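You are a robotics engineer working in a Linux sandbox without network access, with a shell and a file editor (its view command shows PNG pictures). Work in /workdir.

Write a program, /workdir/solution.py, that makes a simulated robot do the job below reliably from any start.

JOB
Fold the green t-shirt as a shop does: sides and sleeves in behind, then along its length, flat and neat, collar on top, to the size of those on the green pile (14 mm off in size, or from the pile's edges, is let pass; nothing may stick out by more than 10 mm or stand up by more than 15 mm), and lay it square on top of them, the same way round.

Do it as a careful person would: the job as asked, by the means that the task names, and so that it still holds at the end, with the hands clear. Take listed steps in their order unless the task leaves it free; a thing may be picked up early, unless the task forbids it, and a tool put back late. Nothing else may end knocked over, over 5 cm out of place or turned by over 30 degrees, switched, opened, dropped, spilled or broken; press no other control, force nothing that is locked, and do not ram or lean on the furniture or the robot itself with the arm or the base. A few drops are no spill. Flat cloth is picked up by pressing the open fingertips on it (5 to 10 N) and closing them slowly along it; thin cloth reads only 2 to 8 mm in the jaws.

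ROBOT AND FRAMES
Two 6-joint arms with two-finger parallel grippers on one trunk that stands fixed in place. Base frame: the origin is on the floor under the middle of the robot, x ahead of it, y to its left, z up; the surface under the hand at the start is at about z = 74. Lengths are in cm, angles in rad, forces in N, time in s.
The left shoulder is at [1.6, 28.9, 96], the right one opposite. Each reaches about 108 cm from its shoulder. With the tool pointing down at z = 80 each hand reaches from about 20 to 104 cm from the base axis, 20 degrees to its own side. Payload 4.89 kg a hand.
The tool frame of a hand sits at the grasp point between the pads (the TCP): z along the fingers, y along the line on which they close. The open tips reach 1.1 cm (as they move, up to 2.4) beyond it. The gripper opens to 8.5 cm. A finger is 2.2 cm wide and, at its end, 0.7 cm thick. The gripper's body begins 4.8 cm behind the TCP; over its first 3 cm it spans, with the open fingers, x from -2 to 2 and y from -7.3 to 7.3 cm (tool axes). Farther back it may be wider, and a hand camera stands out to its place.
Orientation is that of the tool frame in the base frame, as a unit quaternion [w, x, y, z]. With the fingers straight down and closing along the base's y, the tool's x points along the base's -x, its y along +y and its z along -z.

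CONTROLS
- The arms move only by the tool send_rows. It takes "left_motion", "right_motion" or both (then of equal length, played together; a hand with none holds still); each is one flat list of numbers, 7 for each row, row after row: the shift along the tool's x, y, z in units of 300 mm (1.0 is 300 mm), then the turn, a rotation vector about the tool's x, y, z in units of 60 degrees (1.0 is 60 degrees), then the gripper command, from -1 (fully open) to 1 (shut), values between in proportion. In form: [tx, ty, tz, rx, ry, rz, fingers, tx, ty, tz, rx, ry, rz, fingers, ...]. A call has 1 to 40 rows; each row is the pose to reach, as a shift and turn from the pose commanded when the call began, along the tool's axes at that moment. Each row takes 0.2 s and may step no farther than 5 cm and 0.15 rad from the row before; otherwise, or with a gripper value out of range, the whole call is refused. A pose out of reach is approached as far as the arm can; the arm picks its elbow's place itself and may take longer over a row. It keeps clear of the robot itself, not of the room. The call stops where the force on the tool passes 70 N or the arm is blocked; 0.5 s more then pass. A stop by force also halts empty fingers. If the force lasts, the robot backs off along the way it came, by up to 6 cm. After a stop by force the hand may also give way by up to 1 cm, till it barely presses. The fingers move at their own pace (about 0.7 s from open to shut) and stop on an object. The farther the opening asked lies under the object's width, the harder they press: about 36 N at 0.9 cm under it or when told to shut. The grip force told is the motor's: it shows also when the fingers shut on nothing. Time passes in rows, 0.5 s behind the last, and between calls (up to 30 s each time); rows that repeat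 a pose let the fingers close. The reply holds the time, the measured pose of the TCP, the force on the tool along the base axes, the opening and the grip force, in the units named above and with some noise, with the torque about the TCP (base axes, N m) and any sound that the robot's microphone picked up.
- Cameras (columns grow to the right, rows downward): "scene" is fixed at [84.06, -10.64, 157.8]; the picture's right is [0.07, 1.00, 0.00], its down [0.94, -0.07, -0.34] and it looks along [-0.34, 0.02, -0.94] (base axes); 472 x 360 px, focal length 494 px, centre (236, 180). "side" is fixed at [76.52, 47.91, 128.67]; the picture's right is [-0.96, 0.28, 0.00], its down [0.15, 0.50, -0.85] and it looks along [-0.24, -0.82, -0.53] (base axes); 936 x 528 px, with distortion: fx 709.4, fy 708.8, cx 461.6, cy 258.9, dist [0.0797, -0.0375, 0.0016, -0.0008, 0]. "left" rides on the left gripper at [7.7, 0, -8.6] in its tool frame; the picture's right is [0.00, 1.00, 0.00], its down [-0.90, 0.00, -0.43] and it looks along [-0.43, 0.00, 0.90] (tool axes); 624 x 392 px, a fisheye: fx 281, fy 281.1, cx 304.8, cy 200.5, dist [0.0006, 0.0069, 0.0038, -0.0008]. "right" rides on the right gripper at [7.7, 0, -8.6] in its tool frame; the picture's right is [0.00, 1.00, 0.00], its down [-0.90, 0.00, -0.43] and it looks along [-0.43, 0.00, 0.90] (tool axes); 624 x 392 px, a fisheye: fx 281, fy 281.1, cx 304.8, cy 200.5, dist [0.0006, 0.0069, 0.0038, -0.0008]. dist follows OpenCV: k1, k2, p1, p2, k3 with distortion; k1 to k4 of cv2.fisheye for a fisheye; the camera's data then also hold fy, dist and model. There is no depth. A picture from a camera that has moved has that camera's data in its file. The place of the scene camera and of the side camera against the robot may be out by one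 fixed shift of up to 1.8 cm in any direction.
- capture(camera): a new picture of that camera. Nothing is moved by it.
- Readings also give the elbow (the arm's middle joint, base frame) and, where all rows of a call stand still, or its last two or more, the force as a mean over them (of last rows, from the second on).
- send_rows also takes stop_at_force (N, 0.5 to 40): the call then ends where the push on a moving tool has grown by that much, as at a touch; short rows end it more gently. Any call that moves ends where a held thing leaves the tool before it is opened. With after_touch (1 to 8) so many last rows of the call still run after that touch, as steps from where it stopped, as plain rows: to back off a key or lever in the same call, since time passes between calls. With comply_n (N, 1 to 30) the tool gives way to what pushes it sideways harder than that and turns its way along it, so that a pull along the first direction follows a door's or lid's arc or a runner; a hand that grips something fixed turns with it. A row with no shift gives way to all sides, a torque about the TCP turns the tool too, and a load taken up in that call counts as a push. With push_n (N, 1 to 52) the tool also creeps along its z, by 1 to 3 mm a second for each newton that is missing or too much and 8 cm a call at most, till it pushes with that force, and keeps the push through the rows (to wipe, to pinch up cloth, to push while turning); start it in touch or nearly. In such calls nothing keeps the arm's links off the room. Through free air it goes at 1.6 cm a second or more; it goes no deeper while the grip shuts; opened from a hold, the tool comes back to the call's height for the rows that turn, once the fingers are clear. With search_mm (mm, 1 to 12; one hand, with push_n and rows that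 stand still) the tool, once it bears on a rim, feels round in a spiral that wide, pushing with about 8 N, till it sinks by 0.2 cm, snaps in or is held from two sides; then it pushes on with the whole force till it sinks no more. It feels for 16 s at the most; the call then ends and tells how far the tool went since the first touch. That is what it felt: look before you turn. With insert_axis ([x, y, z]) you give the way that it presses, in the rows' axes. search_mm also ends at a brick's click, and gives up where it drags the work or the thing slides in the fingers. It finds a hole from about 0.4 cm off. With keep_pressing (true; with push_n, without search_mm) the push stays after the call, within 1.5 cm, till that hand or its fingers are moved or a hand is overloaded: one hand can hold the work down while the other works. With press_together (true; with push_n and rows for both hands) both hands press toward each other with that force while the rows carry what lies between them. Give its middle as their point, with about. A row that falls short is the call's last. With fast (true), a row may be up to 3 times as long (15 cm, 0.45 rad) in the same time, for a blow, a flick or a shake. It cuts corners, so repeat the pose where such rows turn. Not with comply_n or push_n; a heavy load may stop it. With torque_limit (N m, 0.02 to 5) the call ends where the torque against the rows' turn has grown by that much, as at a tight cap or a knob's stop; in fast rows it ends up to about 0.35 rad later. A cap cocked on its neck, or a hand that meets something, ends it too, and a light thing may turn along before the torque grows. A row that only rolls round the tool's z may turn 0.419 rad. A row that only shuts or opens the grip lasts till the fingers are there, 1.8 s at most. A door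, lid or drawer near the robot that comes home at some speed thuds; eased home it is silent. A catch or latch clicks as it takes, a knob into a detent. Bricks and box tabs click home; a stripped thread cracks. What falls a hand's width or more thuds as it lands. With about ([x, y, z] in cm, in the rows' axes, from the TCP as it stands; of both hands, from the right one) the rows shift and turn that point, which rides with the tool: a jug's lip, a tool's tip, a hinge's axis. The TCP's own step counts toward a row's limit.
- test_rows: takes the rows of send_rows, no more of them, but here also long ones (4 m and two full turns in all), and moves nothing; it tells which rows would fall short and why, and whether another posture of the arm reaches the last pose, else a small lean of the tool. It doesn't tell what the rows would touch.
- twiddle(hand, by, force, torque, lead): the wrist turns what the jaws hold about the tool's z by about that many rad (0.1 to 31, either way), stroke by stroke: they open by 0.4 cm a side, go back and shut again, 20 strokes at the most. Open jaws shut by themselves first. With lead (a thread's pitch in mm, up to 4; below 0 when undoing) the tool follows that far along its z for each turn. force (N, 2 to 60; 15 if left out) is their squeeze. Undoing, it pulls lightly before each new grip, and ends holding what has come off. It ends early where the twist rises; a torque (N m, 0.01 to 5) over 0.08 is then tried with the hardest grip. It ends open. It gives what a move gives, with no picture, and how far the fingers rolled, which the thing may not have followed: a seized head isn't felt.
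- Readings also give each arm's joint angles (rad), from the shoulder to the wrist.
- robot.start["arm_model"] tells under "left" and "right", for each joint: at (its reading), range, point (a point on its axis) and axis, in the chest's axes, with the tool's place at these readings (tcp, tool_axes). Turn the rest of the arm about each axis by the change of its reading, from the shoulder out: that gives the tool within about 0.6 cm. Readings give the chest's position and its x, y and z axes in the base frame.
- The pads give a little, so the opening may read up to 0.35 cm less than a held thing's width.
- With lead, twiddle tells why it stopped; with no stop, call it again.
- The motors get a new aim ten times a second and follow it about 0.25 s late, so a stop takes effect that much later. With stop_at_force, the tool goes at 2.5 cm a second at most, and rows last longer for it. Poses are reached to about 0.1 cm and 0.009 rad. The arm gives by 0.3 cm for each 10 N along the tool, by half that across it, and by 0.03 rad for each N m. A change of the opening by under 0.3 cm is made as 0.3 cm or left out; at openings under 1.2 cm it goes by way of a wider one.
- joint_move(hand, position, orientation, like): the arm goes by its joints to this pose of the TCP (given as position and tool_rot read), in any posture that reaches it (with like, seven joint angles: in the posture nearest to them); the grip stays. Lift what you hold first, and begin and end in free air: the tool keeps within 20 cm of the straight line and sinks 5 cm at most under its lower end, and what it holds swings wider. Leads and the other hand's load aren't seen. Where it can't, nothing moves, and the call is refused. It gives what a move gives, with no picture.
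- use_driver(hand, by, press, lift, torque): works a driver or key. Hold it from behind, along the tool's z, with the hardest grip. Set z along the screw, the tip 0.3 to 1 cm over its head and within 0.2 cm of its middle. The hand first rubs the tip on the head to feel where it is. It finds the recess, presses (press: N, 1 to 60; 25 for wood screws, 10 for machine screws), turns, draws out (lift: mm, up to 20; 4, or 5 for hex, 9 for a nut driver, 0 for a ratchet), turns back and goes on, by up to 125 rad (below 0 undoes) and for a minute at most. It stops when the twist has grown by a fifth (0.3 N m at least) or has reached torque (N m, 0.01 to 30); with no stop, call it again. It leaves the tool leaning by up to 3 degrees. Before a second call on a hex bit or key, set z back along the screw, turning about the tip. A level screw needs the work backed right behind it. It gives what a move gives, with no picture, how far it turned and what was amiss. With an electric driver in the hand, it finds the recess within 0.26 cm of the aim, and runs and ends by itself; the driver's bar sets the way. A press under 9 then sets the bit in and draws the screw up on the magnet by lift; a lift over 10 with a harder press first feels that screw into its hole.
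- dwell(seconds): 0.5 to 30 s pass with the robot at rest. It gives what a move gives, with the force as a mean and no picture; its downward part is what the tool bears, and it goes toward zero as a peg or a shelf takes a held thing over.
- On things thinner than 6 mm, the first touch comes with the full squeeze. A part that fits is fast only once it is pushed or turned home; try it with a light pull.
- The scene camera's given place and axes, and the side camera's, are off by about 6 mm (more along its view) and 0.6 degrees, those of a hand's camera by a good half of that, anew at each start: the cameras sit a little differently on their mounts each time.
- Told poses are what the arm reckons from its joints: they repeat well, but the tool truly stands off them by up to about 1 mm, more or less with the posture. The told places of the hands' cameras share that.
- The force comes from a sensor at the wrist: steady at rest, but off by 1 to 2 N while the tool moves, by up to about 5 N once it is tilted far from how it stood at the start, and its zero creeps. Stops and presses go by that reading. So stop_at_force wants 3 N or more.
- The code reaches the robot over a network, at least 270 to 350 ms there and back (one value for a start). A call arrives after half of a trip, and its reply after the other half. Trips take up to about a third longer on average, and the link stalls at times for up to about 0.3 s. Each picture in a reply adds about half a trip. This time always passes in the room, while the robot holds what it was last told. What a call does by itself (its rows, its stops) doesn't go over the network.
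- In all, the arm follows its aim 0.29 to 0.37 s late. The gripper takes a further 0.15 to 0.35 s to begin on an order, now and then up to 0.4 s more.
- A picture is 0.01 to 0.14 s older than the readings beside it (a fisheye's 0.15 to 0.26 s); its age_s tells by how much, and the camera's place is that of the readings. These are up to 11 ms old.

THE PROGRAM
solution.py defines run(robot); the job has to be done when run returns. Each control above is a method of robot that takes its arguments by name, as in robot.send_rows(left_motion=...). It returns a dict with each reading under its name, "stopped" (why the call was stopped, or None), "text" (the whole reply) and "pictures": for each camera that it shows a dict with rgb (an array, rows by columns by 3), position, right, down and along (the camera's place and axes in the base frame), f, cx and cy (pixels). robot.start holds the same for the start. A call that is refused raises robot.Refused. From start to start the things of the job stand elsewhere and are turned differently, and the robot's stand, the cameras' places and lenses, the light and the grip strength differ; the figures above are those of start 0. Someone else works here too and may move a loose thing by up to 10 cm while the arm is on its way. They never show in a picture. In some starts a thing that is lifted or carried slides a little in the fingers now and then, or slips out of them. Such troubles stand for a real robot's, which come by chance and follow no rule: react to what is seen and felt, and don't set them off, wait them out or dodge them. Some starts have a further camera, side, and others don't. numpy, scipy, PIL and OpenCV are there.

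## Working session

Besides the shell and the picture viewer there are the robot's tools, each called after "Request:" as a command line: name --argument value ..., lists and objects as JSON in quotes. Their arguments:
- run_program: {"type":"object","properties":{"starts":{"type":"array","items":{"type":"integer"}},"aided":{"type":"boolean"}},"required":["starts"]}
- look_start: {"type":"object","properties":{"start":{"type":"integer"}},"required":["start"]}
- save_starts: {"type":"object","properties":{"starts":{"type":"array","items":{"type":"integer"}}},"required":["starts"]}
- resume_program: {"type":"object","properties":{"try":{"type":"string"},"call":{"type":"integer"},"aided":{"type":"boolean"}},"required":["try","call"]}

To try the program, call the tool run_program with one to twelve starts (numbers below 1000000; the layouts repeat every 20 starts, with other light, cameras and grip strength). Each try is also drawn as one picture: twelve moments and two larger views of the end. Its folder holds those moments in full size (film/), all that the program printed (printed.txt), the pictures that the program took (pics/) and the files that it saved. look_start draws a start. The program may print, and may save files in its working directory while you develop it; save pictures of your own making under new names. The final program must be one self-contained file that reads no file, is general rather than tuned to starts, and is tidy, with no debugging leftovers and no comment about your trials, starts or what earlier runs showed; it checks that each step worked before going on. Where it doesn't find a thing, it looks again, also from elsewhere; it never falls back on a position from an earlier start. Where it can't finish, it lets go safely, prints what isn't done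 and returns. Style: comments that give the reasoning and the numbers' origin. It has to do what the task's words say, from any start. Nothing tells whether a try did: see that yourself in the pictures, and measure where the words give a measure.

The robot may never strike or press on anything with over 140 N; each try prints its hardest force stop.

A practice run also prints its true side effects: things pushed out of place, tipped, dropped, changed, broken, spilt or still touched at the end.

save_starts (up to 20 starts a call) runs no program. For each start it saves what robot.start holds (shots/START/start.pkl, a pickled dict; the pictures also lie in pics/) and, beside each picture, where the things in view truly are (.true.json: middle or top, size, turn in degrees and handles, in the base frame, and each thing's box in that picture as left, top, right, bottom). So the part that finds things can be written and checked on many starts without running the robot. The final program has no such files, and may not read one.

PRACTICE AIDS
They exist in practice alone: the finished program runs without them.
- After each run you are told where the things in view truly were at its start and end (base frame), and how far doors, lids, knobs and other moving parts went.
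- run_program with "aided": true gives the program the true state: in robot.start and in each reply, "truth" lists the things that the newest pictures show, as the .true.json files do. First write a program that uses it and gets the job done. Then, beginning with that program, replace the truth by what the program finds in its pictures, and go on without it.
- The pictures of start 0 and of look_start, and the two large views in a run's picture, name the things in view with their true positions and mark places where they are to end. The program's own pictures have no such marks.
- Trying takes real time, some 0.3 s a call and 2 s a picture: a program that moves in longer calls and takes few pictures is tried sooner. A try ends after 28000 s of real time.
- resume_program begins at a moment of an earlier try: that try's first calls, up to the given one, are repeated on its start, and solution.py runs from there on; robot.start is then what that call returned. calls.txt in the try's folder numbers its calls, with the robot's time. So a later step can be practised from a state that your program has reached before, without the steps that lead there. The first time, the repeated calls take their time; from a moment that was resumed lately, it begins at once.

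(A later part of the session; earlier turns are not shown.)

```bash
cd /workdir; mkdir -p dev; cat > dev/mont.py <<'E'
import pickle,numpy as np,cv2,sys
for cam,sc in (('side',0.45),('scene',0.8),('right',0.65)):
    ims=[]
    for i in range(20):
        s=pickle.load(open(f'shots/{i}/start.pkl','rb'))
        im=s['pictures'][cam]['rgb'][:,:,::-1].copy()
        print(cam,i,im.shape,s['pictures'][cam]['position'],s['pictures'][cam]['f'])
        im=cv2.resize(im,(400,260),interpolation=cv2.INTER_AREA)
        cv2.putText(im,str(i),(5,20),0,0.7,(0,255,255),2)
        ims.append(im)
    cv2.imwrite(f'dev/m_{cam}.png',np.vstack([np.hstack(ims[r*4:r*4+4]) for r in range(5)]))
E
python3 dev/mont.py
```

```text
side 0 (528, 936, 3) [ 76.52  47.91 128.67] 709.4
side 1 (528, 936, 3) [ 86.86  78.5  160.86] 709.4
side 2 (528, 936, 3) [ 26.55  57.44 134.24] 709.4
side 3 (528, 936, 3) [ 75.06  57.21 134.51] 709.4
side 4 (528, 936, 3) [ 11.7   44.95 184.72] 709.4
side 5 (528, 936, 3) [ 19.65  59.37 129.7 ] 709.4
side 6 (528, 936, 3) [ 69.45  63.41 130.91] 709.4
side 7 (528, 936, 3) [ 53.15  56.68 137.29] 709.4
side 8 (528, 936, 3) [ 82.31  41.27 142.33] 709.4
side 9 (528, 936, 3) [  1.44  40.94 173.14] 709.4
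side 10 (528, 936, 3) [ 82.11  41.54 131.15] 709.4
side 11 (528, 936, 3) [ 12.47  81.15 159.68] 709.4
side 12 (528, 936, 3) [ 73.91  57.52 132.02] 709.4
side 13 (528, 936, 3) [ 19.51  49.92 127.9 ] 709.4
side 14 (528, 936, 3) [ 71.94  91.28 152.02] 709.4
side 15 (528, 936, 3) [ 84.65  38.58 144.74] 670.9
side 16 (528, 936, 3) [ 27.15  49.48 130.3 ] 709.4
side 17 (528, 936, 3) [ 88.07  29.39 146.95] 709.4
side 18 (528, 936, 3) [ 86.85 -41.8  135.61] 709.4
side 19 (528, 936, 3) [ 82.97  47.07 140.66] 709.4
scene 0 (360, 472, 3) [ 84.06 -10.64 157.8 ] 494.5
scene 1 (360, 472, 3) [ 27.98  -6.72 160.77] 482.2
scene 2 (360, 472, 3) [ 27.3   -1.94 162.83] 465.6
scene 3 (360, 472, 3) [ 41.37   3.44 163.85] 456.9
scene 4 (360, 472, 3) [ 36.95  -6.71 168.89] 442.0
scene 5 (360, 472, 3) [ 23.59   1.05 163.61] 475.9
scene 6 (360, 472, 3) [ 46.55  -3.36 168.6 ] 494.5
scene 7 (360, 472, 3) [ 71.53   3.64 159.53] 494.5
scene 8 (360, 472, 3) [ 24.26 -10.14 194.79] 494.5
scene 9 (360, 472, 3) [ 69.88   0.72 162.23] 494.5
scene 10 (360, 472, 3) [ 32.67 -12.   153.33] 494.5
scene 11 (360, 472, 3) [ 31.01  -5.95 166.58] 445.7
scene 12 (360, 472, 3) [ 33.93   9.52 161.74] 494.5
scene 13 (360, 472, 3) [ 46.39   0.32 165.54] 494.5
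scene 14 (360, 472, 3) [ 25.96   7.78 160.4 ] 494.5
scene 15 (360, 472, 3) [ 34.98   6.52 161.13] 494.5
scene 16 (360, 472, 3) [ 29.15 -16.05 162.54] 459.6
scene 17 (360, 472, 3) [ 28.72 -13.02 160.  ] 494.5
scene 18 (360, 472, 3) [ 36.83 -14.23 161.33] 494.5
scene 19 (360, 472, 3) [ 29.86   3.39 164.81] 494.5
right 0 (392, 624, 3) [ 47.42 -30.02 111.05] 281.0
right 1 (392, 624, 3) [ 53.58 -27.54 108.08] 281.0
right 2 (392, 624, 3) [ 45.48 -27.96 107.42] 281.0
right 3 (392, 624, 3) [ 43.21 -23.53 111.84] 281.0
right 4 (392, 624, 3) [ 59.83 -35.1  116.08] 281.0
right 5 (392, 624, 3) [ 47.57 -29.29 107.03] 281.0
right 6 (392, 624, 3) [ 57.67 -29.96 112.64] 281.0
right 7 (392, 624, 3) [ 50.79 -19.37 108.37] 281.0
right 8 (392, 624, 3) [ 54.15 -26.35 106.31] 281.0
right 9 (392, 624, 3) [ 57.27 -34.59 107.28] 281.0
right 10 (392, 624, 3) [ 44.95 -19.3  108.35] 281.0
right 11 (392, 624, 3) [ 60.04 -29.44 113.42] 281.0
right 12 (392, 624, 3) [ 51.92 -22.14 112.  ] 281.0
right 13 (392, 624, 3) [ 45.73 -31.14 115.64] 281.0
right 14 (392, 624, 3) [ 59.45 -21.97 112.81] 281.0
right 15 (392, 624, 3) [ 50.32 -20.51 115.  ] 281.0
right 16 (392, 624, 3) [ 54.77 -37.28 107.29] 281.0
right 17 (392, 624, 3) [ 59.3  -34.28 107.62] 281.0
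right 18 (392, 624, 3) [ 48.27 -24.25 108.61] 281.0
right 19 (392, 624, 3) [ 63.43 -36.49 106.58] 281.0
```

View /workdir/dev/m_side.png

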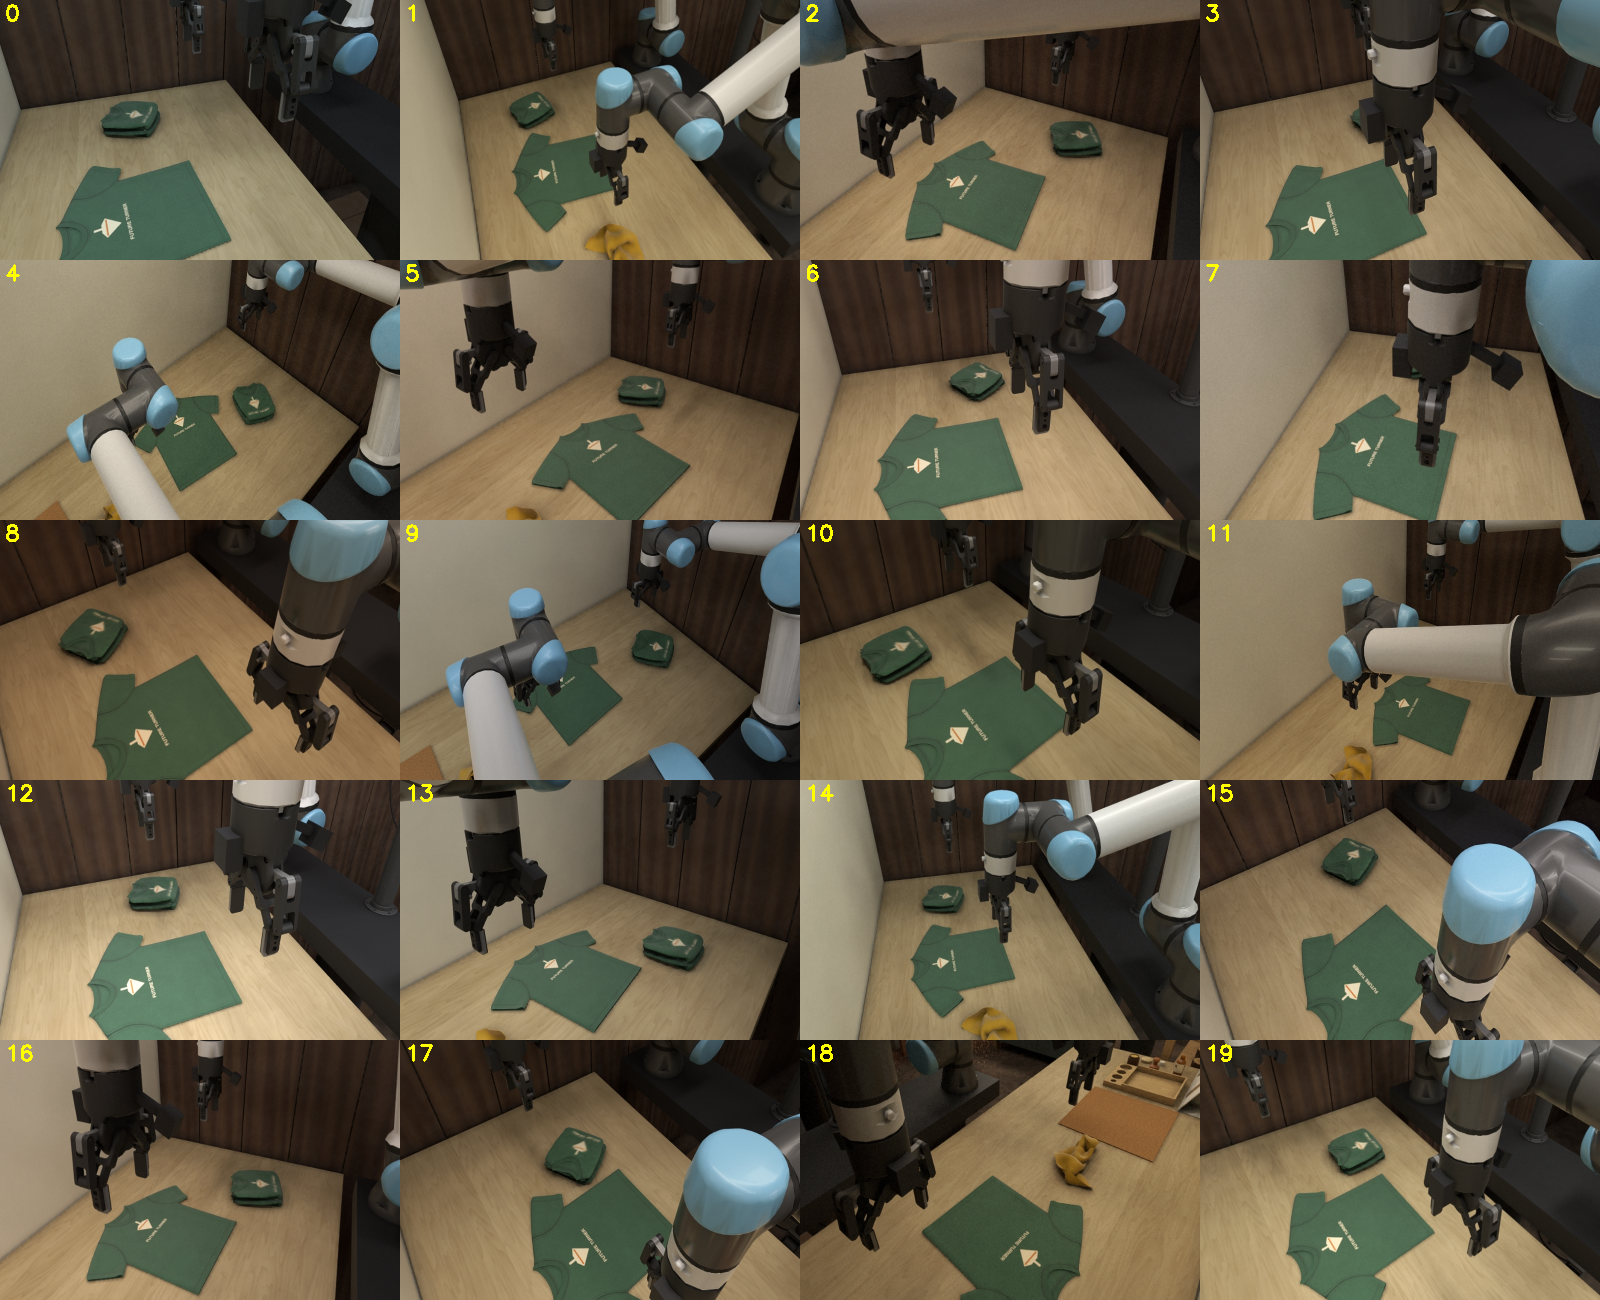

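View /workdir/dev/m_scene.png

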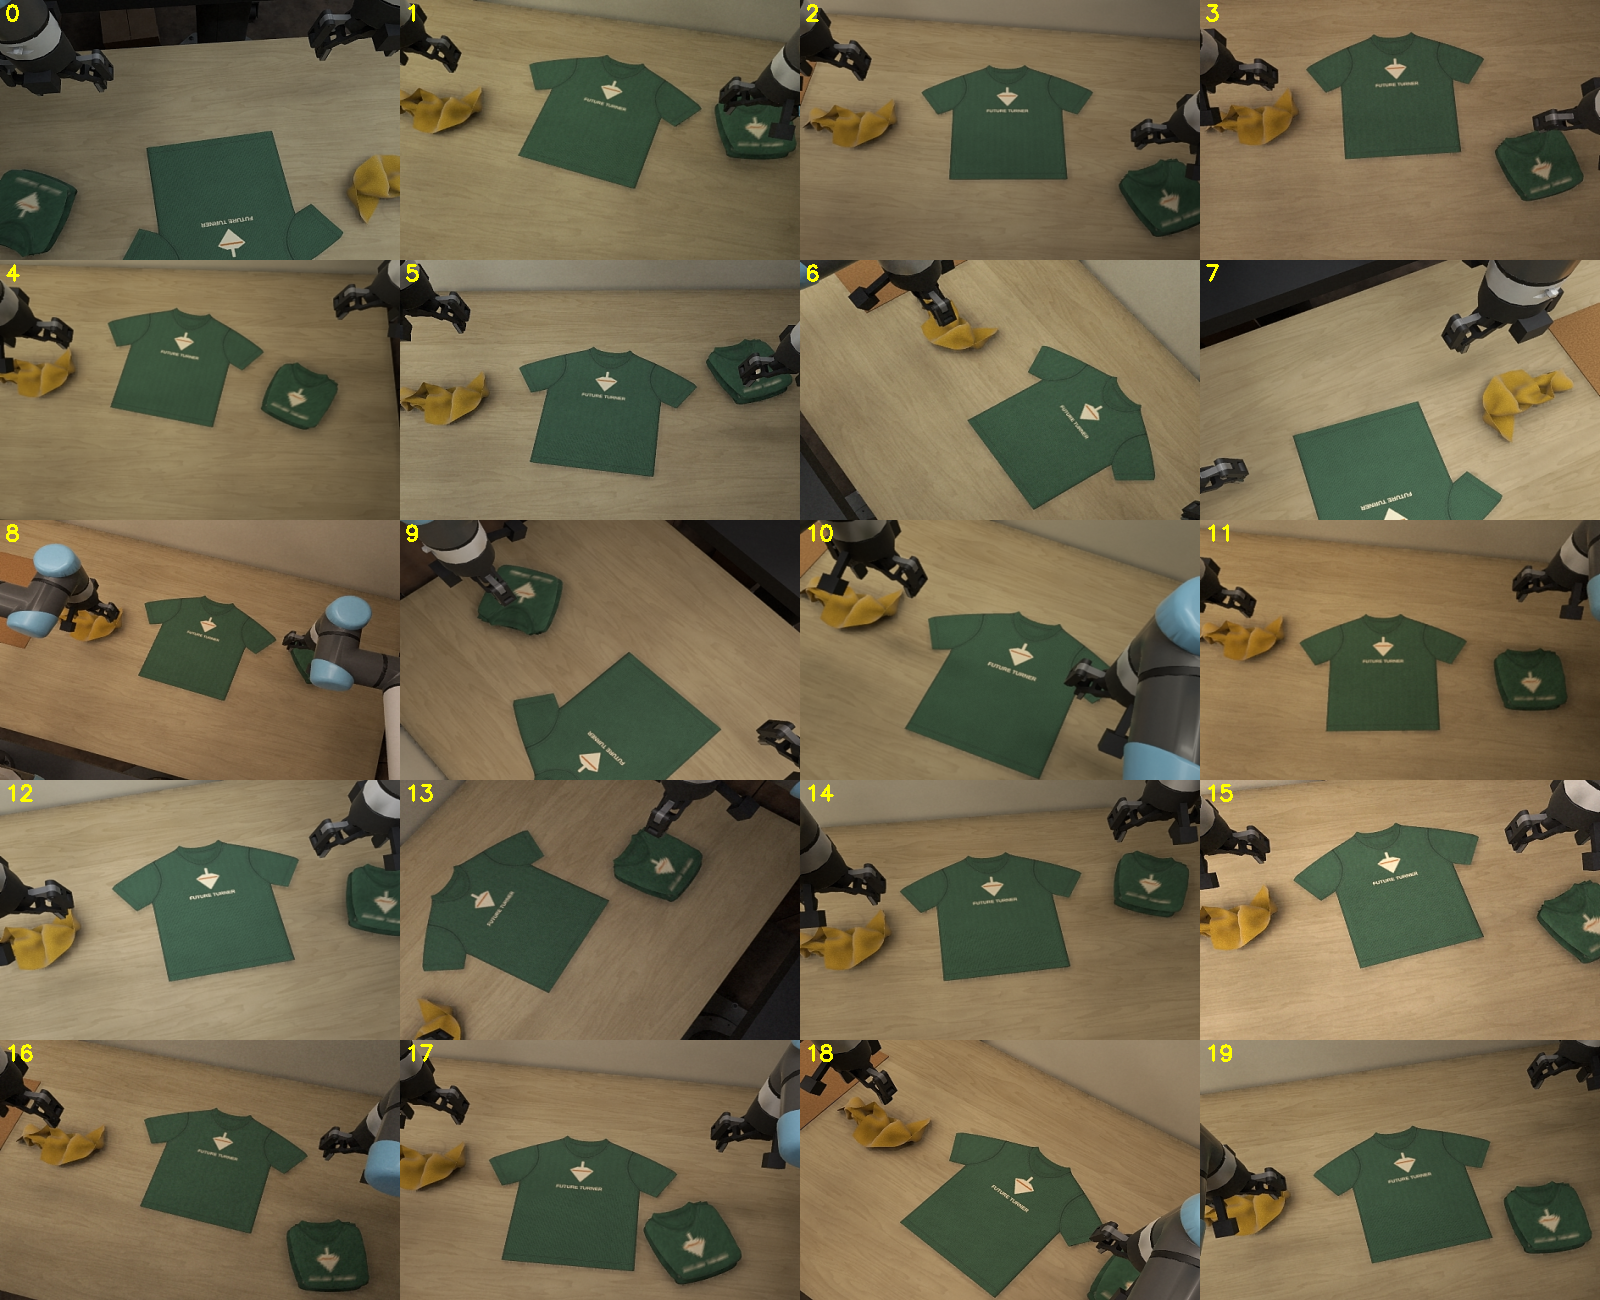

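View /workdir/dev/m_right.png

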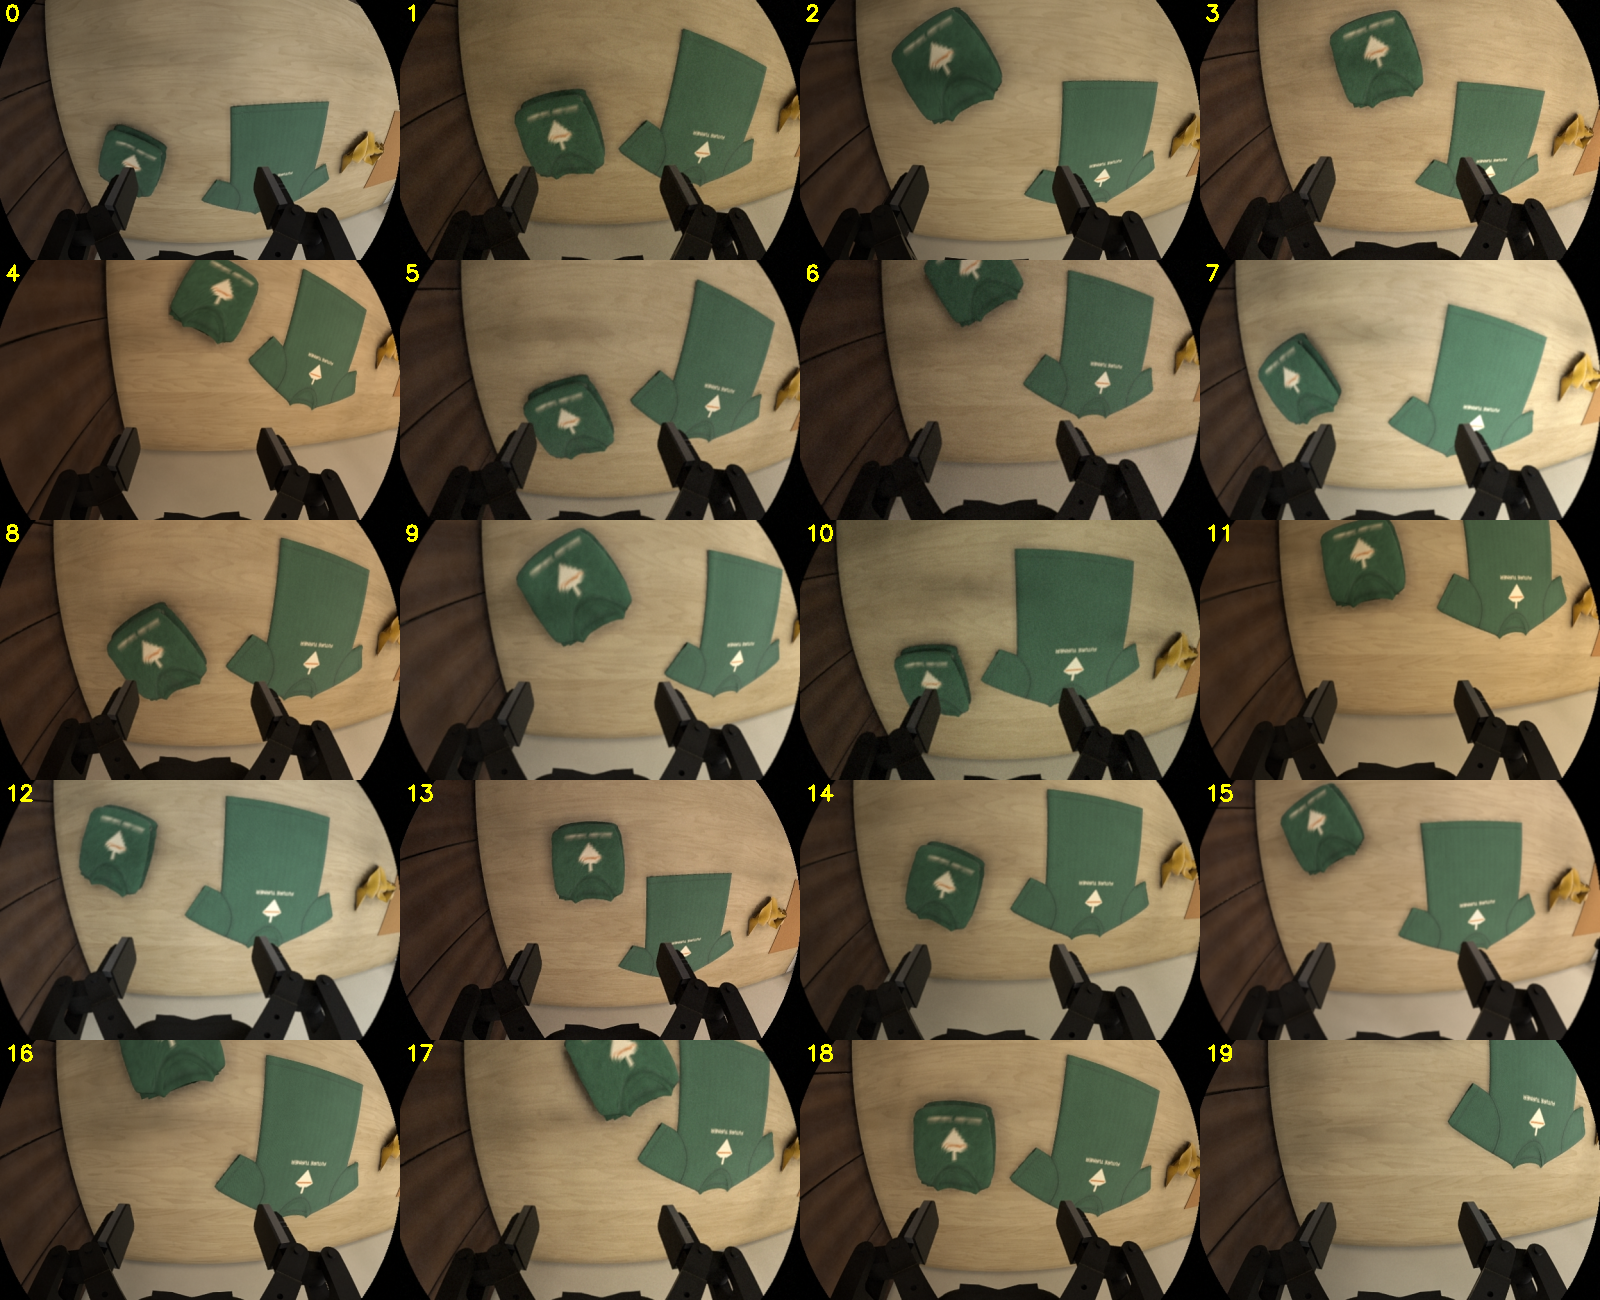

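```bash
cd /workdir; pip list 2>/dev/null | head -50; which gcc g++ cc clang; cat > dev/lib.py <<'E'
import numpy as np, cv2, time
from scipy.spatial.transform import Rotation as Rot, Slerp
HANDS=('left','right')
DOWN=np.diag([-1.,1.,-1.])
def Rz(a): return Rot.from_euler('z',a).as_matrix()
def rotv(axis,a):
    axis=np.asarray(axis,float); return Rot.from_rotvec(axis/np.linalg.norm(axis)*a).as_matrix()
def q2R(q): return Rot.from_quat([q[1],q[2],q[3],q[0]]).as_matrix()
def R2q(R):
    x,y,z,w=Rot.from_matrix(R).as_quat(); return [w,x,y,z]
def gcmd(w): return float(np.clip(1-2*w/8.5,-1,1))
def project(c,P):
    P=np.asarray(P,float); d=P-np.asarray(c['position'])
    x=d@np.asarray(c['right']); y=d@np.asarray(c['down']); z=d@np.asarray(c['along'])
    f=c['f']; fy=c.get('fy',f)
    if c.get('model')=='fisheye':
        r=np.hypot(x,y)+1e-9; t=np.arctan2(r,z); k=c['dist']
        td=t*(1+k[0]*t**2+k[1]*t**4+k[2]*t**6+k[3]*t**8)
        u=x/r*td; v=y/r*td
    else:
        u=x/z; v=y/z
        if c.get('dist') is not None:
            k1,k2,p1,p2,k3=c['dist']; r2=u*u+v*v; s=1+k1*r2+k2*r2**2+k3*r2**3
            u,v=u*s+2*p1*u*v+p2*(r2+2*u*u), v*s+p1*(r2+2*v*v)+2*p2*u*v
    return np.stack([c['cx']+f*u,c['cy']+fy*v],-1)
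def ortho(c,z,x0,x1,y0,y1,res=0.1):
    xs=np.arange(x1,x0,-res); ys=np.arange(y1,y0,-res)
    X,Y=np.meshgrid(xs,ys,indexing='ij')
    uv=project(c,np.stack([X,Y,np.full_like(X,z)],-1)).astype(np.float32)
    return cv2.remap(np.ascontiguousarray(c['rgb']),uv[...,0],uv[...,1],cv2.INTER_CUBIC)
class Bot:
    def __init__(s,robot):
        s.r=robot; s.p={}; s.R={}; s.g={}; s.last=robot.start; s.sync(robot.start); s.n=0
        for h in HANDS: s.g[h]=robot.start[h+'_width'] if robot.start[h+'_finger_force']<5 else 0
    def sync(s,rep,hands=HANDS):
        for h in hands:
            s.p[h]=np.array(rep[h+'_position'],float); s.R[h]=q2R(rep[h+'_tool_rot'])
    def rows(s,h,path):
        out=[]
        for p,R,g in path:
            out+=list(s.R[h].T@(p-s.p[h])/30)+list(Rot.from_matrix(s.R[h].T@R).as_rotvec()/(np.pi/3))+[gcmd(g)]
        return [float(v) for v in out]
    def play(s,paths,resync=False,**kw):
        n=len(next(iter(paths.values())))
        for i in range(0,n,40):
            a={h+'_motion':s.rows(h,P[i:i+40]) for h,P in paths.items()}
            t=time.time()
            rep=s.r.send_rows(**a,**kw); s.last=rep; s.n+=1
            for h,P in paths.items():
                s.p[h],s.R[h],s.g[h]=P[i:i+40][-1]
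            s.log(rep,paths,time.time()-t)
            if rep['stopped'] or resync:
                s.sync(rep,paths)
                if rep['stopped']: break
        return rep
    def log(s,rep,hands,dt=0):
        print(f"[{rep['time_s']:.1f}|{dt:.1f}]",*[f"{h[0]} p{rep[h+'_position']} cmd{np.round(s.p[h],2)} F{rep[h+'_wrist_force']} w{rep[h+'_width']} gf{rep[h+'_finger_force']}" for h in hands],rep['stopped'] or '',flush=True)
    def line(s,goals,step=4.,rstep=0.13,n=None,start=None):
        G={}
        m=1
        for h,(p,R,g) in goals.items():
            p0,R0,g0=start[h] if start else (s.p[h],s.R[h],s.g[h])
            p=p0 if p is None else np.asarray(p,float); R=R0 if R is None else R; g=g0 if g is None else g
            rv=Rot.from_matrix(R0.T@R).as_rotvec()
            G[h]=(p0,R0,g0,p,rv,g)
            m=max(m,int(np.ceil(np.linalg.norm(p-p0)/step)),int(np.ceil(np.linalg.norm(rv)/rstep)))
        m=max(m,n or 1)
        return {h:[(p0+(p-p0)*t,R0@Rot.from_rotvec(rv*t).as_matrix(),g0+(g-g0)*t) for t in np.arange(1,m+1)/m] for h,(p0,R0,g0,p,rv,g) in G.items()}
    def go(s,step=4.,n=None,rstep=0.13,kw={},resync=False,**goals):
        return s.play(s.line(goals,step,rstep,n),resync=resync,**kw)
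    def cap(s,cam):
        rep=s.r.capture(camera=cam); s.last=rep
        return rep['pictures'][cam]
E
cat > solution.py <<'E'
import sys,os
print(os.getcwd(),__file__ if '__file__' in globals() else None, os.path.exists('/workdir/dev/lib.py'))
sys.path.insert(0,'/workdir/dev')
from lib import *
def run(robot):
    b=Bot(robot)
    T={t['name']:t for t in robot.start['truth']} if isinstance(robot.start['truth'],list) else robot.start['truth']
    print(T)
    sh=T['green t-shirt']; c=np.array(sh['centre'])
    tilt=rotv([0,1,0],np.radians(25))@DOWN
    rep=b.go(right=([c[0],c[1],102],tilt,None),left=([55,40,105],DOWN,None))
    print(rep['text']); print(list(rep['pictures']))
    b.cap('right')
    rep=b.go(right=([48.6,-36,92],tilt,None))
    b.cap('right')
    # touch table
    b.go(right=([40,-5,80],DOWN,3))
    rep=b.go(right=([40,-5,73],DOWN,3),step=0.5,kw=dict(stop_at_force=4))
    print(rep['text'])
    b.go(right=([40,-5,80],DOWN,3))
    a=np.array(sh['own_corners'][1]); p=np.array([a[0]+3,a[1]+3,80])
    b.go(right=(p,DOWN,4))
    b.go(right=(p-[0,0,3],DOWN,4))
    b.cap('right')
    rep=b.go(right=(None,None,4),n=10,kw=dict(push_n=7),resync=True)
    print(rep['text'])
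    b.cap('right')
    rep=b.go(right=(None,None,0),n=12,kw=dict(push_n=7),resync=True)
    print(rep['text'])
    b.cap('right');b.cap('side')
    b.go(right=(b.p['right']+[0,0,4],None,0),step=1)
    b.cap('right');b.cap('side')
    b.go(right=(b.p['right']+[3,3,8],None,0),step=1)
    b.cap('right');b.cap('side')
    b.go(right=(b.p['right']+[10,10,-8],None,0),step=1)
    b.cap('right');b.cap('side')
    b.go(right=(None,None,4),n=3)
    b.go(right=(b.p['right']+[0,0,12],None,4),step=2)
    b.cap('right');b.cap('side')
E
```

```text
which: no gcc in (/usr/local/sbin:/usr/local/bin:/usr/sbin:/usr/bin:/sbin:/bin)
which: no g++ in (/usr/local/sbin:/usr/local/bin:/usr/sbin:/usr/bin:/sbin:/bin)
which: no cc in (/usr/local/sbin:/usr/local/bin:/usr/sbin:/usr/bin:/sbin:/bin)
which: no clang in (/usr/local/sbin:/usr/local/bin:/usr/sbin:/usr/bin:/sbin:/bin)
```

Request:
run_program --starts '[2]' --aided true

```text
start 2: the program ran to its end; ended at 46 s after 28 calls; force stops 0; side effects: none; picture: runs/002_start2/film.png
truly, at the start (base frame, cm): green t-shirt middle [67.5, 0.4, 74.2], its own corners (two of the hem, then the upper outer ends) [[47.9, 11.9, 74.2], [50.8, -14.9, 74.4], [78.4, -19.4, 74.3], [74.0, 22.1, 74.3]], the middle of its top edge [83.5, 2.1, 74.2], 100% lying open; folded green t-shirt middle [48.6, -36.2, 77.0], turned -61.0 degrees; folded green t-shirt middle [48.1, -35.8, 75.0], turned -64.0 degrees; duster middle [61.2, 38.0, 75.8], its own corners [[58.7, 49.2, 74.5], [60.5, 39.5, 74.1], [70.2, 29.5, 74.8], [55.1, 40.9, 74.3]], 25% lying open
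truly, at the end (base frame, cm): green t-shirt middle [68.0, 0.6, 74.6], its own corners (two of the hem, then the upper outer ends) [[47.3, 5.9, 74.9], [64.1, 1.3, 77.1], [75.6, -19.3, 74.1], [71.4, 20.8, 74.3]], the middle of its top edge [82.2, 1.5, 74.2], 76% lying open; duster middle [61.2, 38.0, 75.8], its own corners [[58.7, 49.2, 74.5], [60.5, 39.5, 74.1], [70.2, 29.5, 74.8], [55.1, 40.9, 74.3]], 25% lying open; folded green t-shirt middle [48.6, -36.2, 77.0], turned -61.0 degrees; folded green t-shirt middle [48.1, -35.8, 75.0], turned -64.0 degrees
8, 79.93] cmd[ 53.8 -11.9  80. ] F[-0.5, 0.2, 0.2] w4.03 gf0.0 
[15.7|0.9] r p[53.81, -11.95, 76.95] cmd[ 53.8 -11.9  77. ] F[0.5, 0.1, -0.2] w4.03 gf0.2 
[19.0|5.8] r p[53.84, -11.93, 76.43] cmd[ 53.8 -11.9  77. ] F[-0.2, -0.8, 6.9] w4.09 gf0.4 
time_s: 19.0
left_position: [54.97, 40.01, 104.98]
left_tool_rot: [0.0, 0.0, 1.0, 0.0]
left_wrist_force: [-0.7, 0.4, 0.2]
left_mean force: [-0.57, 0.73, 0.34]
left_wrist_torque: [-0.06, -0.06, 0.01]
left_width: 8.53
left_finger_force: 0.0
left_joint angles: [-0.237, -0.023, 0.0, 1.833, 1.812, 1.571, -0.237]
left_elbow: [5.29, 41.1, 138.48]
right_position: [53.84, -11.93, 76.43]
right_tool_rot: [0.003, 0.0, 1.0, 0.004]
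right_wrist_force: [-0.2, -0.8, 6.9]
right_mean force: [-0.51, -0.43, 5.53]
right_wrist_torque: [-0.01, 0.01, 0.02]
right_width: 4.09
right_finger_force: 0.4
right_joint angles: [0.319, 0.541, 0.0, 1.979, 2.527, 1.564, 0.319]
right_elbow: [26.61, -34.5, 132.39]
right joints allow a turn about the tool's z of: [2.618, -3.316]
chest position: [-0.01, -0.04, 96.01]
chest axes: [[1.0, 0.0, 0.0001], [0.0, 1.0, 0.0], [-0.0001, 0.0, 1.0]]
[27.9|23.3] r p[53.86, -11.9, 76.6] cmd[ 53.84 -11.93  76.43] F[0.9, 0.7, 7.6] w0.47 gf6.1 
time_s: 27.9
left_position: [54.97, 40.01, 104.98]
left_tool_rot: [0.0, 0.0, 1.0, 0.0]
left_wrist_force: [-0.6, 0.7, 0.6]
left_mean force: [-0.62, 0.79, 0.37]
left_wrist_torque: [-0.1, -0.06, 0.0]
left_width: 8.53
left_finger_force: 0.0
left_joint angles: [-0.237, -0.023, 0.0, 1.833, 1.812, 1.571, -0.237]
left_elbow: [5.29, 41.1, 138.48]
right_position: [53.86, -11.9, 76.6]
right_tool_rot: [0.001, -0.001, 1.0, 0.002]
right_wrist_force: [0.9, 0.7, 7.6]
right_mean force: [0.97, 0.89, 7.35]
right_wrist_torque: [-0.06, -0.07, 0.0]
right_width: 0.47
right_finger_force: 6.1
right_joint angles: [0.321, 0.539, 0.0, 1.974, 2.513, 1.569, 0.319]
right_elbow: [26.51, -34.5, 132.51]
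right joints allow a turn about the tool's z of: [2.618, -3.316]
chest position: [-0.01, -0.04, 96.01]
chest axes: [[1.0, 0.0, 0.0001], [0.0, 1.0, 0.0], [-0.0001, 0.0, 1.0]]
[30.6|5.6] r p[53.79, -11.93, 80.39] cmd[ 53.86 -11.9   80.6 ] F[0.3, 0.6, -0.5] w0.43 gf4.5 
[34.4|7.8] r p[56.86, -8.92, 88.38] cmd[56.86 -8.9  88.6 ] F[0.4, 0.1, -0.4] w0.43 gf5.3 
[39.7|11.0] r p[66.88, 1.0, 80.35] cmd[66.86  1.1  80.6 ] F[0.1, 0.1, 0.0] w0.43 gf4.4 
[42.7|4.8] r p[66.87, 0.99, 80.34] cmd[66.86  1.1  80.6 ] F[0.2, -0.1, 0.2] w3.97 gf0.1 
[44.8|1.2] r p[66.89, 1.02, 92.3] cmd[66.86  1.1  92.6 ] F[-0.3, 0.6, -1.0] w3.97 gf0.0
```

```bash
cd /workdir; ls runs/002_start2 runs/002_start2/*/; head -60 runs/002_start2/printed.txt | cut -c1-300; cat runs/002_start2/calls.txt | cut -c1-200
```

```text
runs/002_start2:
calls.txt
film
film.png
pics
printed.txt
solution.py

runs/002_start2/film/:
00_0s.png
01_6s.png
02_6s.png
03_12s.png
04_19s.png
05_28s.png
06_28s.png
07_34s.png
08_40s.png
09_45s.png
10_45s.png
11_46s.png

runs/002_start2/pics/:
000_left.json
000_left.png
000_right.json
000_right.png
000_scene.json
000_scene.png
000_side.json
000_side.png
002_right.json
002_right.png
005_right.json
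005_right.png
012_right.json
012_right.png
015_right.json
015_right.png
018_right.json
018_right.png
019_side.json
019_side.png
021_right.json
021_right.png
022_side.json
022_side.png
025_right.json
025_right.png
026_side.json
026_side.png
029_right.json
029_right.png
030_side.json
030_side.png
034_right.json
034_right.png
035_side.json
035_side.png
/workdir/runs/002_start2 solution.py True
{'green t-shirt': {'name': 'green t-shirt', 'centre': [67.5, 0.4, 74.2], 'corners': [[50.8, -14.9, 74.4], [78.4, -19.4, 74.3], [74.0, 22.1, 74.3], [47.9, 11.9, 74.2]], 'top_z': 74.9, 'own_corners': [[47.9, 11.9, 74.2], [50.8, -14.9, 74.4], [78.4, -19.4, 74.3], [74.0, 22.1, 74.3]], 'lies_open': 1.0, 
[2.4|1.0] r p[67.48, 0.48, 102.0] cmd[ 67.5   0.4 102. ] F[0.3, 1.4, 0.8] w8.53 gf0.1 l p[54.97, 39.99, 104.99] cmd[ 55.  40. 105.] F[-0.1, 0.1, 0.7] w8.53 gf0.1 
time_s: 2.4
left_position: [54.97, 39.99, 104.99]
left_tool_rot: [0.001, 0.0, 1.0, -0.001]
left_wrist_force: [-0.1, 0.1, 0.7]
left_wrist_torque: [-0.01, -0.02, 0.01]
left_width: 8.53
left_finger_force: 0.1
left_joint angles: [-0.237, -0.023, 0.0, 1.834, 1.813, 1.569, -0.237]
left_elbow: [5.19, 41.1, 138.5]
right_position: [67.48, 0.48, 102.0]
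right_tool_rot: [-0.214, -0.001, 0.977, -0.003]
right_wrist_force: [0.3, 1.4, 0.8]
right_wrist_torque: [-0.18, -0.03, 0.14]
right_width: 8.53
right_finger_force: 0.1
right_joint angles: [0.375, 0.948, 0.0, 0.442, 0.983, 1.422, 0.342]
right_elbow: [37.79, -28.72, 120.8]
left joints allow a turn about the tool's z of: [2.793, -3.142]
right joints allow a turn about the tool's z of: [2.618, -3.316]
chest position: [-0.02, -0.04, 96.01]
chest axes: [[1.0, 0.0001, 0.0002], [-0.0001, 1.0, 0.0001], [-0.0002, -0.0001, 1.0]]
[]
[6.0|1.3] r p[48.6, -35.93, 91.99] cmd[ 48.6 -36.   92. ] F[0.4, 0.9, 0.3] w8.53 gf0.2 
[9.1|1.3] r p[40.01, -5.02, 80.03] cmd[40. -5. 80.] F[0.0, 0.7, 0.5] w3.01 gf0.0 
[11.8|1.1] r p[39.99, -4.97, 76.36] cmd[40. -5. 73.] F[-0.6, 0.3, 0.8] w3.01 gf0.0 stopped in row 9 (right hand): the force on the tool changed by as much as was asked; the commanded pose now lies on the row's line, as far along as the tool got
time_s: 11.8
left_position: [54.98, 40.0, 104.97]
left_tool_rot: [0.0, 0.0, 1.0, 0.0]
left_wrist_force: [-0.2, 0.4, -0.6]
left_wrist_torque: [-0.07, -0.01, -0.01]
left_width: 8.53
left_finger_force: 0.1
left_joint angles: [-0.237, -0.023, 0.0, 1.833, 1.812, 1.571, -0.237]
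left_elbow: [5.3, 41.11, 138.51]
right_position: [39.99, -4.97, 76.36]
right_tool_rot: [0.0, -0.001, 1.0, -0.002]
right_wrist_force: [-0.6, 0.3, 0.8]
right_wrist_torque: [-0.06, -0.13, 0.0]
right_width: 3.01
right_finger_force: 0.0
right_joint angles: [0.56, 0.449, 0.0, 2.155, 2.602, 1.573, 0.559]
right_elbow: [21.29, -31.6, 134.31]
right joints allow a turn about the tool's z of: [2.443, -3.491]
chest position: [0.0, -0.04, 96.01]
chest axes: [[1.0, 0.0, 0.0], [0.0, 1.0, 0.0], [0.0, 0.0, 1.0]]
stopped in row 9 (right hand): the force on the tool changed by as much as was asked; the commanded pose now lies on the row's line, as far along as the tool got
[12.9|0.6] r p[40.0, -5.02, 80.08] cmd[40. -5. 80.] F[-0.3, 0.4, -0.1] w3.01 gf0.1 
[14.6|0.7] r p[53.82, -11.98, 79.93] cmd[ 53.8 -11.9  80. ] F[-0.5, 0.2, 0.2] w4.03 gf0.0 
[15.7|0.9] r p[53.81, -11.95, 76.95] cmd[ 53.8 -11.9  77. ] F[0.5, 0.1, -0.2] w4.03 gf0.2 
[19.0|5.8] r p[53.84, -11.93, 76.43] cmd[ 53.8 -11.9  77. ] F[-0.2, -0.8, 6.9] w4.09 gf0.4 
time_s: 19.0
left_position: [54.97, 40.01, 104.98]
left_tool_rot: [0.0, 0.0, 1.0, 0.0]
left_wrist_force: [-0.7, 0.4, 0.2]
left_mean force: [-0.57, 0.73, 0.34]
left_wrist_torque: [-0.06, -0.06, 0.01]
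left_width: 8.53
1 2.4 s send_rows
2 2.7 s capture
3 6.0 s send_rows
4 6.2 s capture
5 9.1 s send_rows
6 11.8 s send_rows
7 12.9 s send_rows
8 14.6 s send_rows
9 15.7 s send_rows
10 16.0 s capture
11 19.0 s send_rows
12 19.3 s capture
13 27.9 s send_rows
14 28.3 s capture
15 28.8 s capture
16 30.6 s send_rows
17 30.9 s capture
18 31.4 s capture
19 34.4 s send_rows
20 34.8 s capture
21 35.2 s capture
22 39.7 s send_rows
23 40.0 s capture
24 40.4 s capture
25 42.7 s send_rows
26 44.8 s send_rows
27 45.1 s capture
28 45.5 s capture
```

View /workdir/runs/002_start2/film.png

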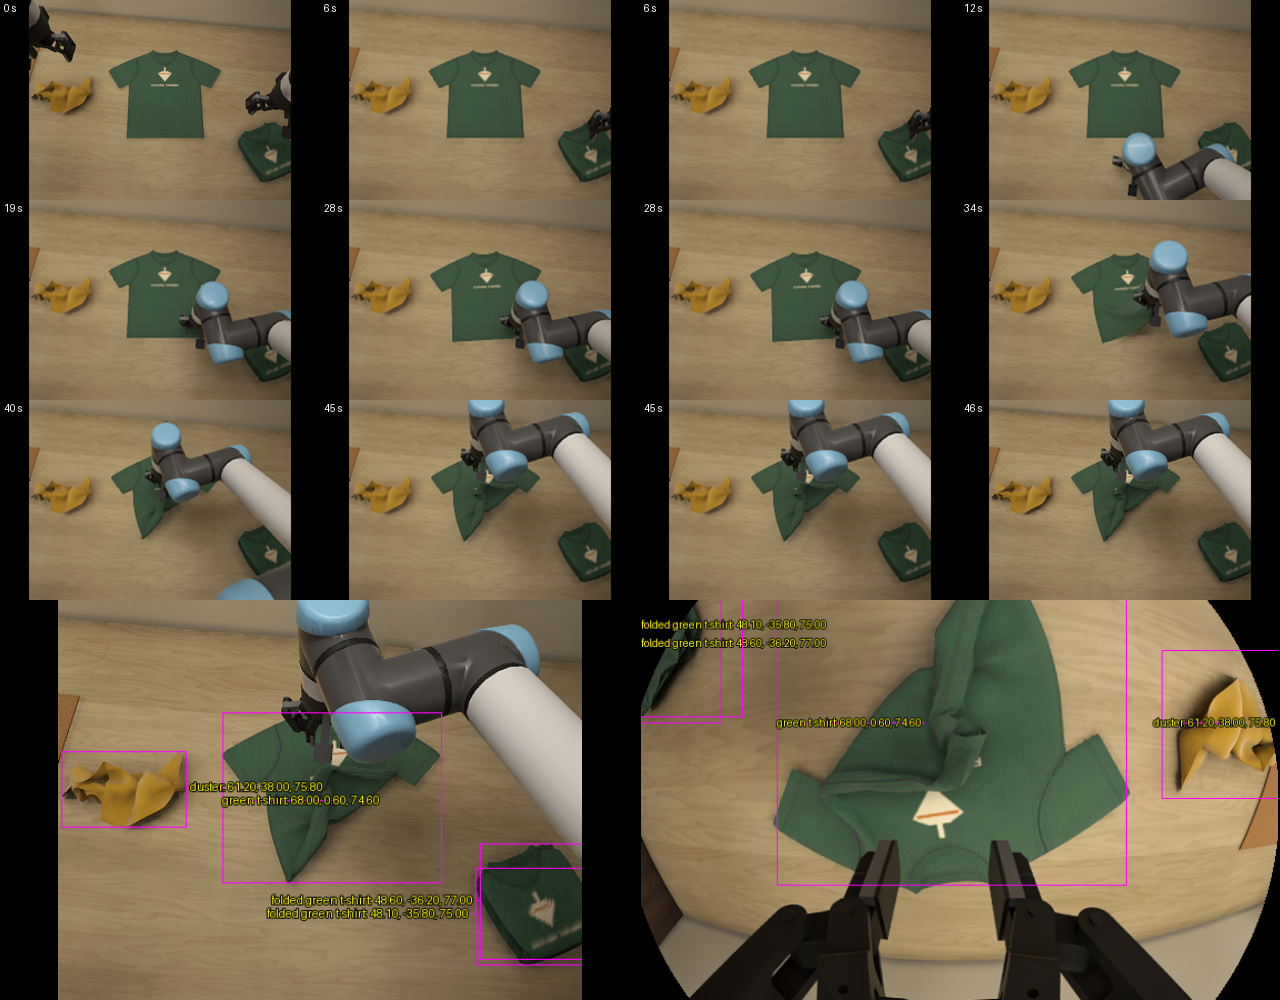

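```bash
cd /workdir; cat > dev/sheet.py <<'E'
import sys,cv2,numpy as np,glob,os
# usage: sheet.py out cols width files...
out=sys.argv[1]; cols=int(sys.argv[2]); W=int(sys.argv[3]); fs=sys.argv[4:]
ims=[]
for f in fs:
    im=cv2.imread(f); s=W/im.shape[1]; im=cv2.resize(im,None,fx=s,fy=s,interpolation=cv2.INTER_AREA if s<1 else cv2.INTER_CUBIC)
    im=im[:,:W]
    if im.shape[1]<W: im=np.pad(im,((0,0),(0,W-im.shape[1]),(0,0)))
    g=float(os.environ.get('G',0.75)); im=(255*(im/255.)**g).astype(np.uint8)
    cv2.putText(im,os.path.basename(f)[:-4],(4,16),0,0.5,(0,255,255),1,cv2.LINE_AA); ims.append(im)
rows=[]
for i in range(0,len(ims),cols):
    r=ims[i:i+cols]; H=max(a.shape[0] for a in r)
    r=[np.pad(a,((0,H-a.shape[0]),(0,0),(0,0))) for a in r]+[np.zeros((H,W,3),np.uint8)]*(cols-len(r))
    rows.append(np.hstack(r))
cv2.imwrite(out,np.vstack(rows))
E
R=runs/002_start2/pics; python3 dev/sheet.py dev/s.png 2 780 $R/002_right.png $R/005_right.png $R/015_right.png $R/018_right.png $R/021_right.png $R/025_right.png $R/029_right.png $R/030_side.png
```

```text
(no output)
```

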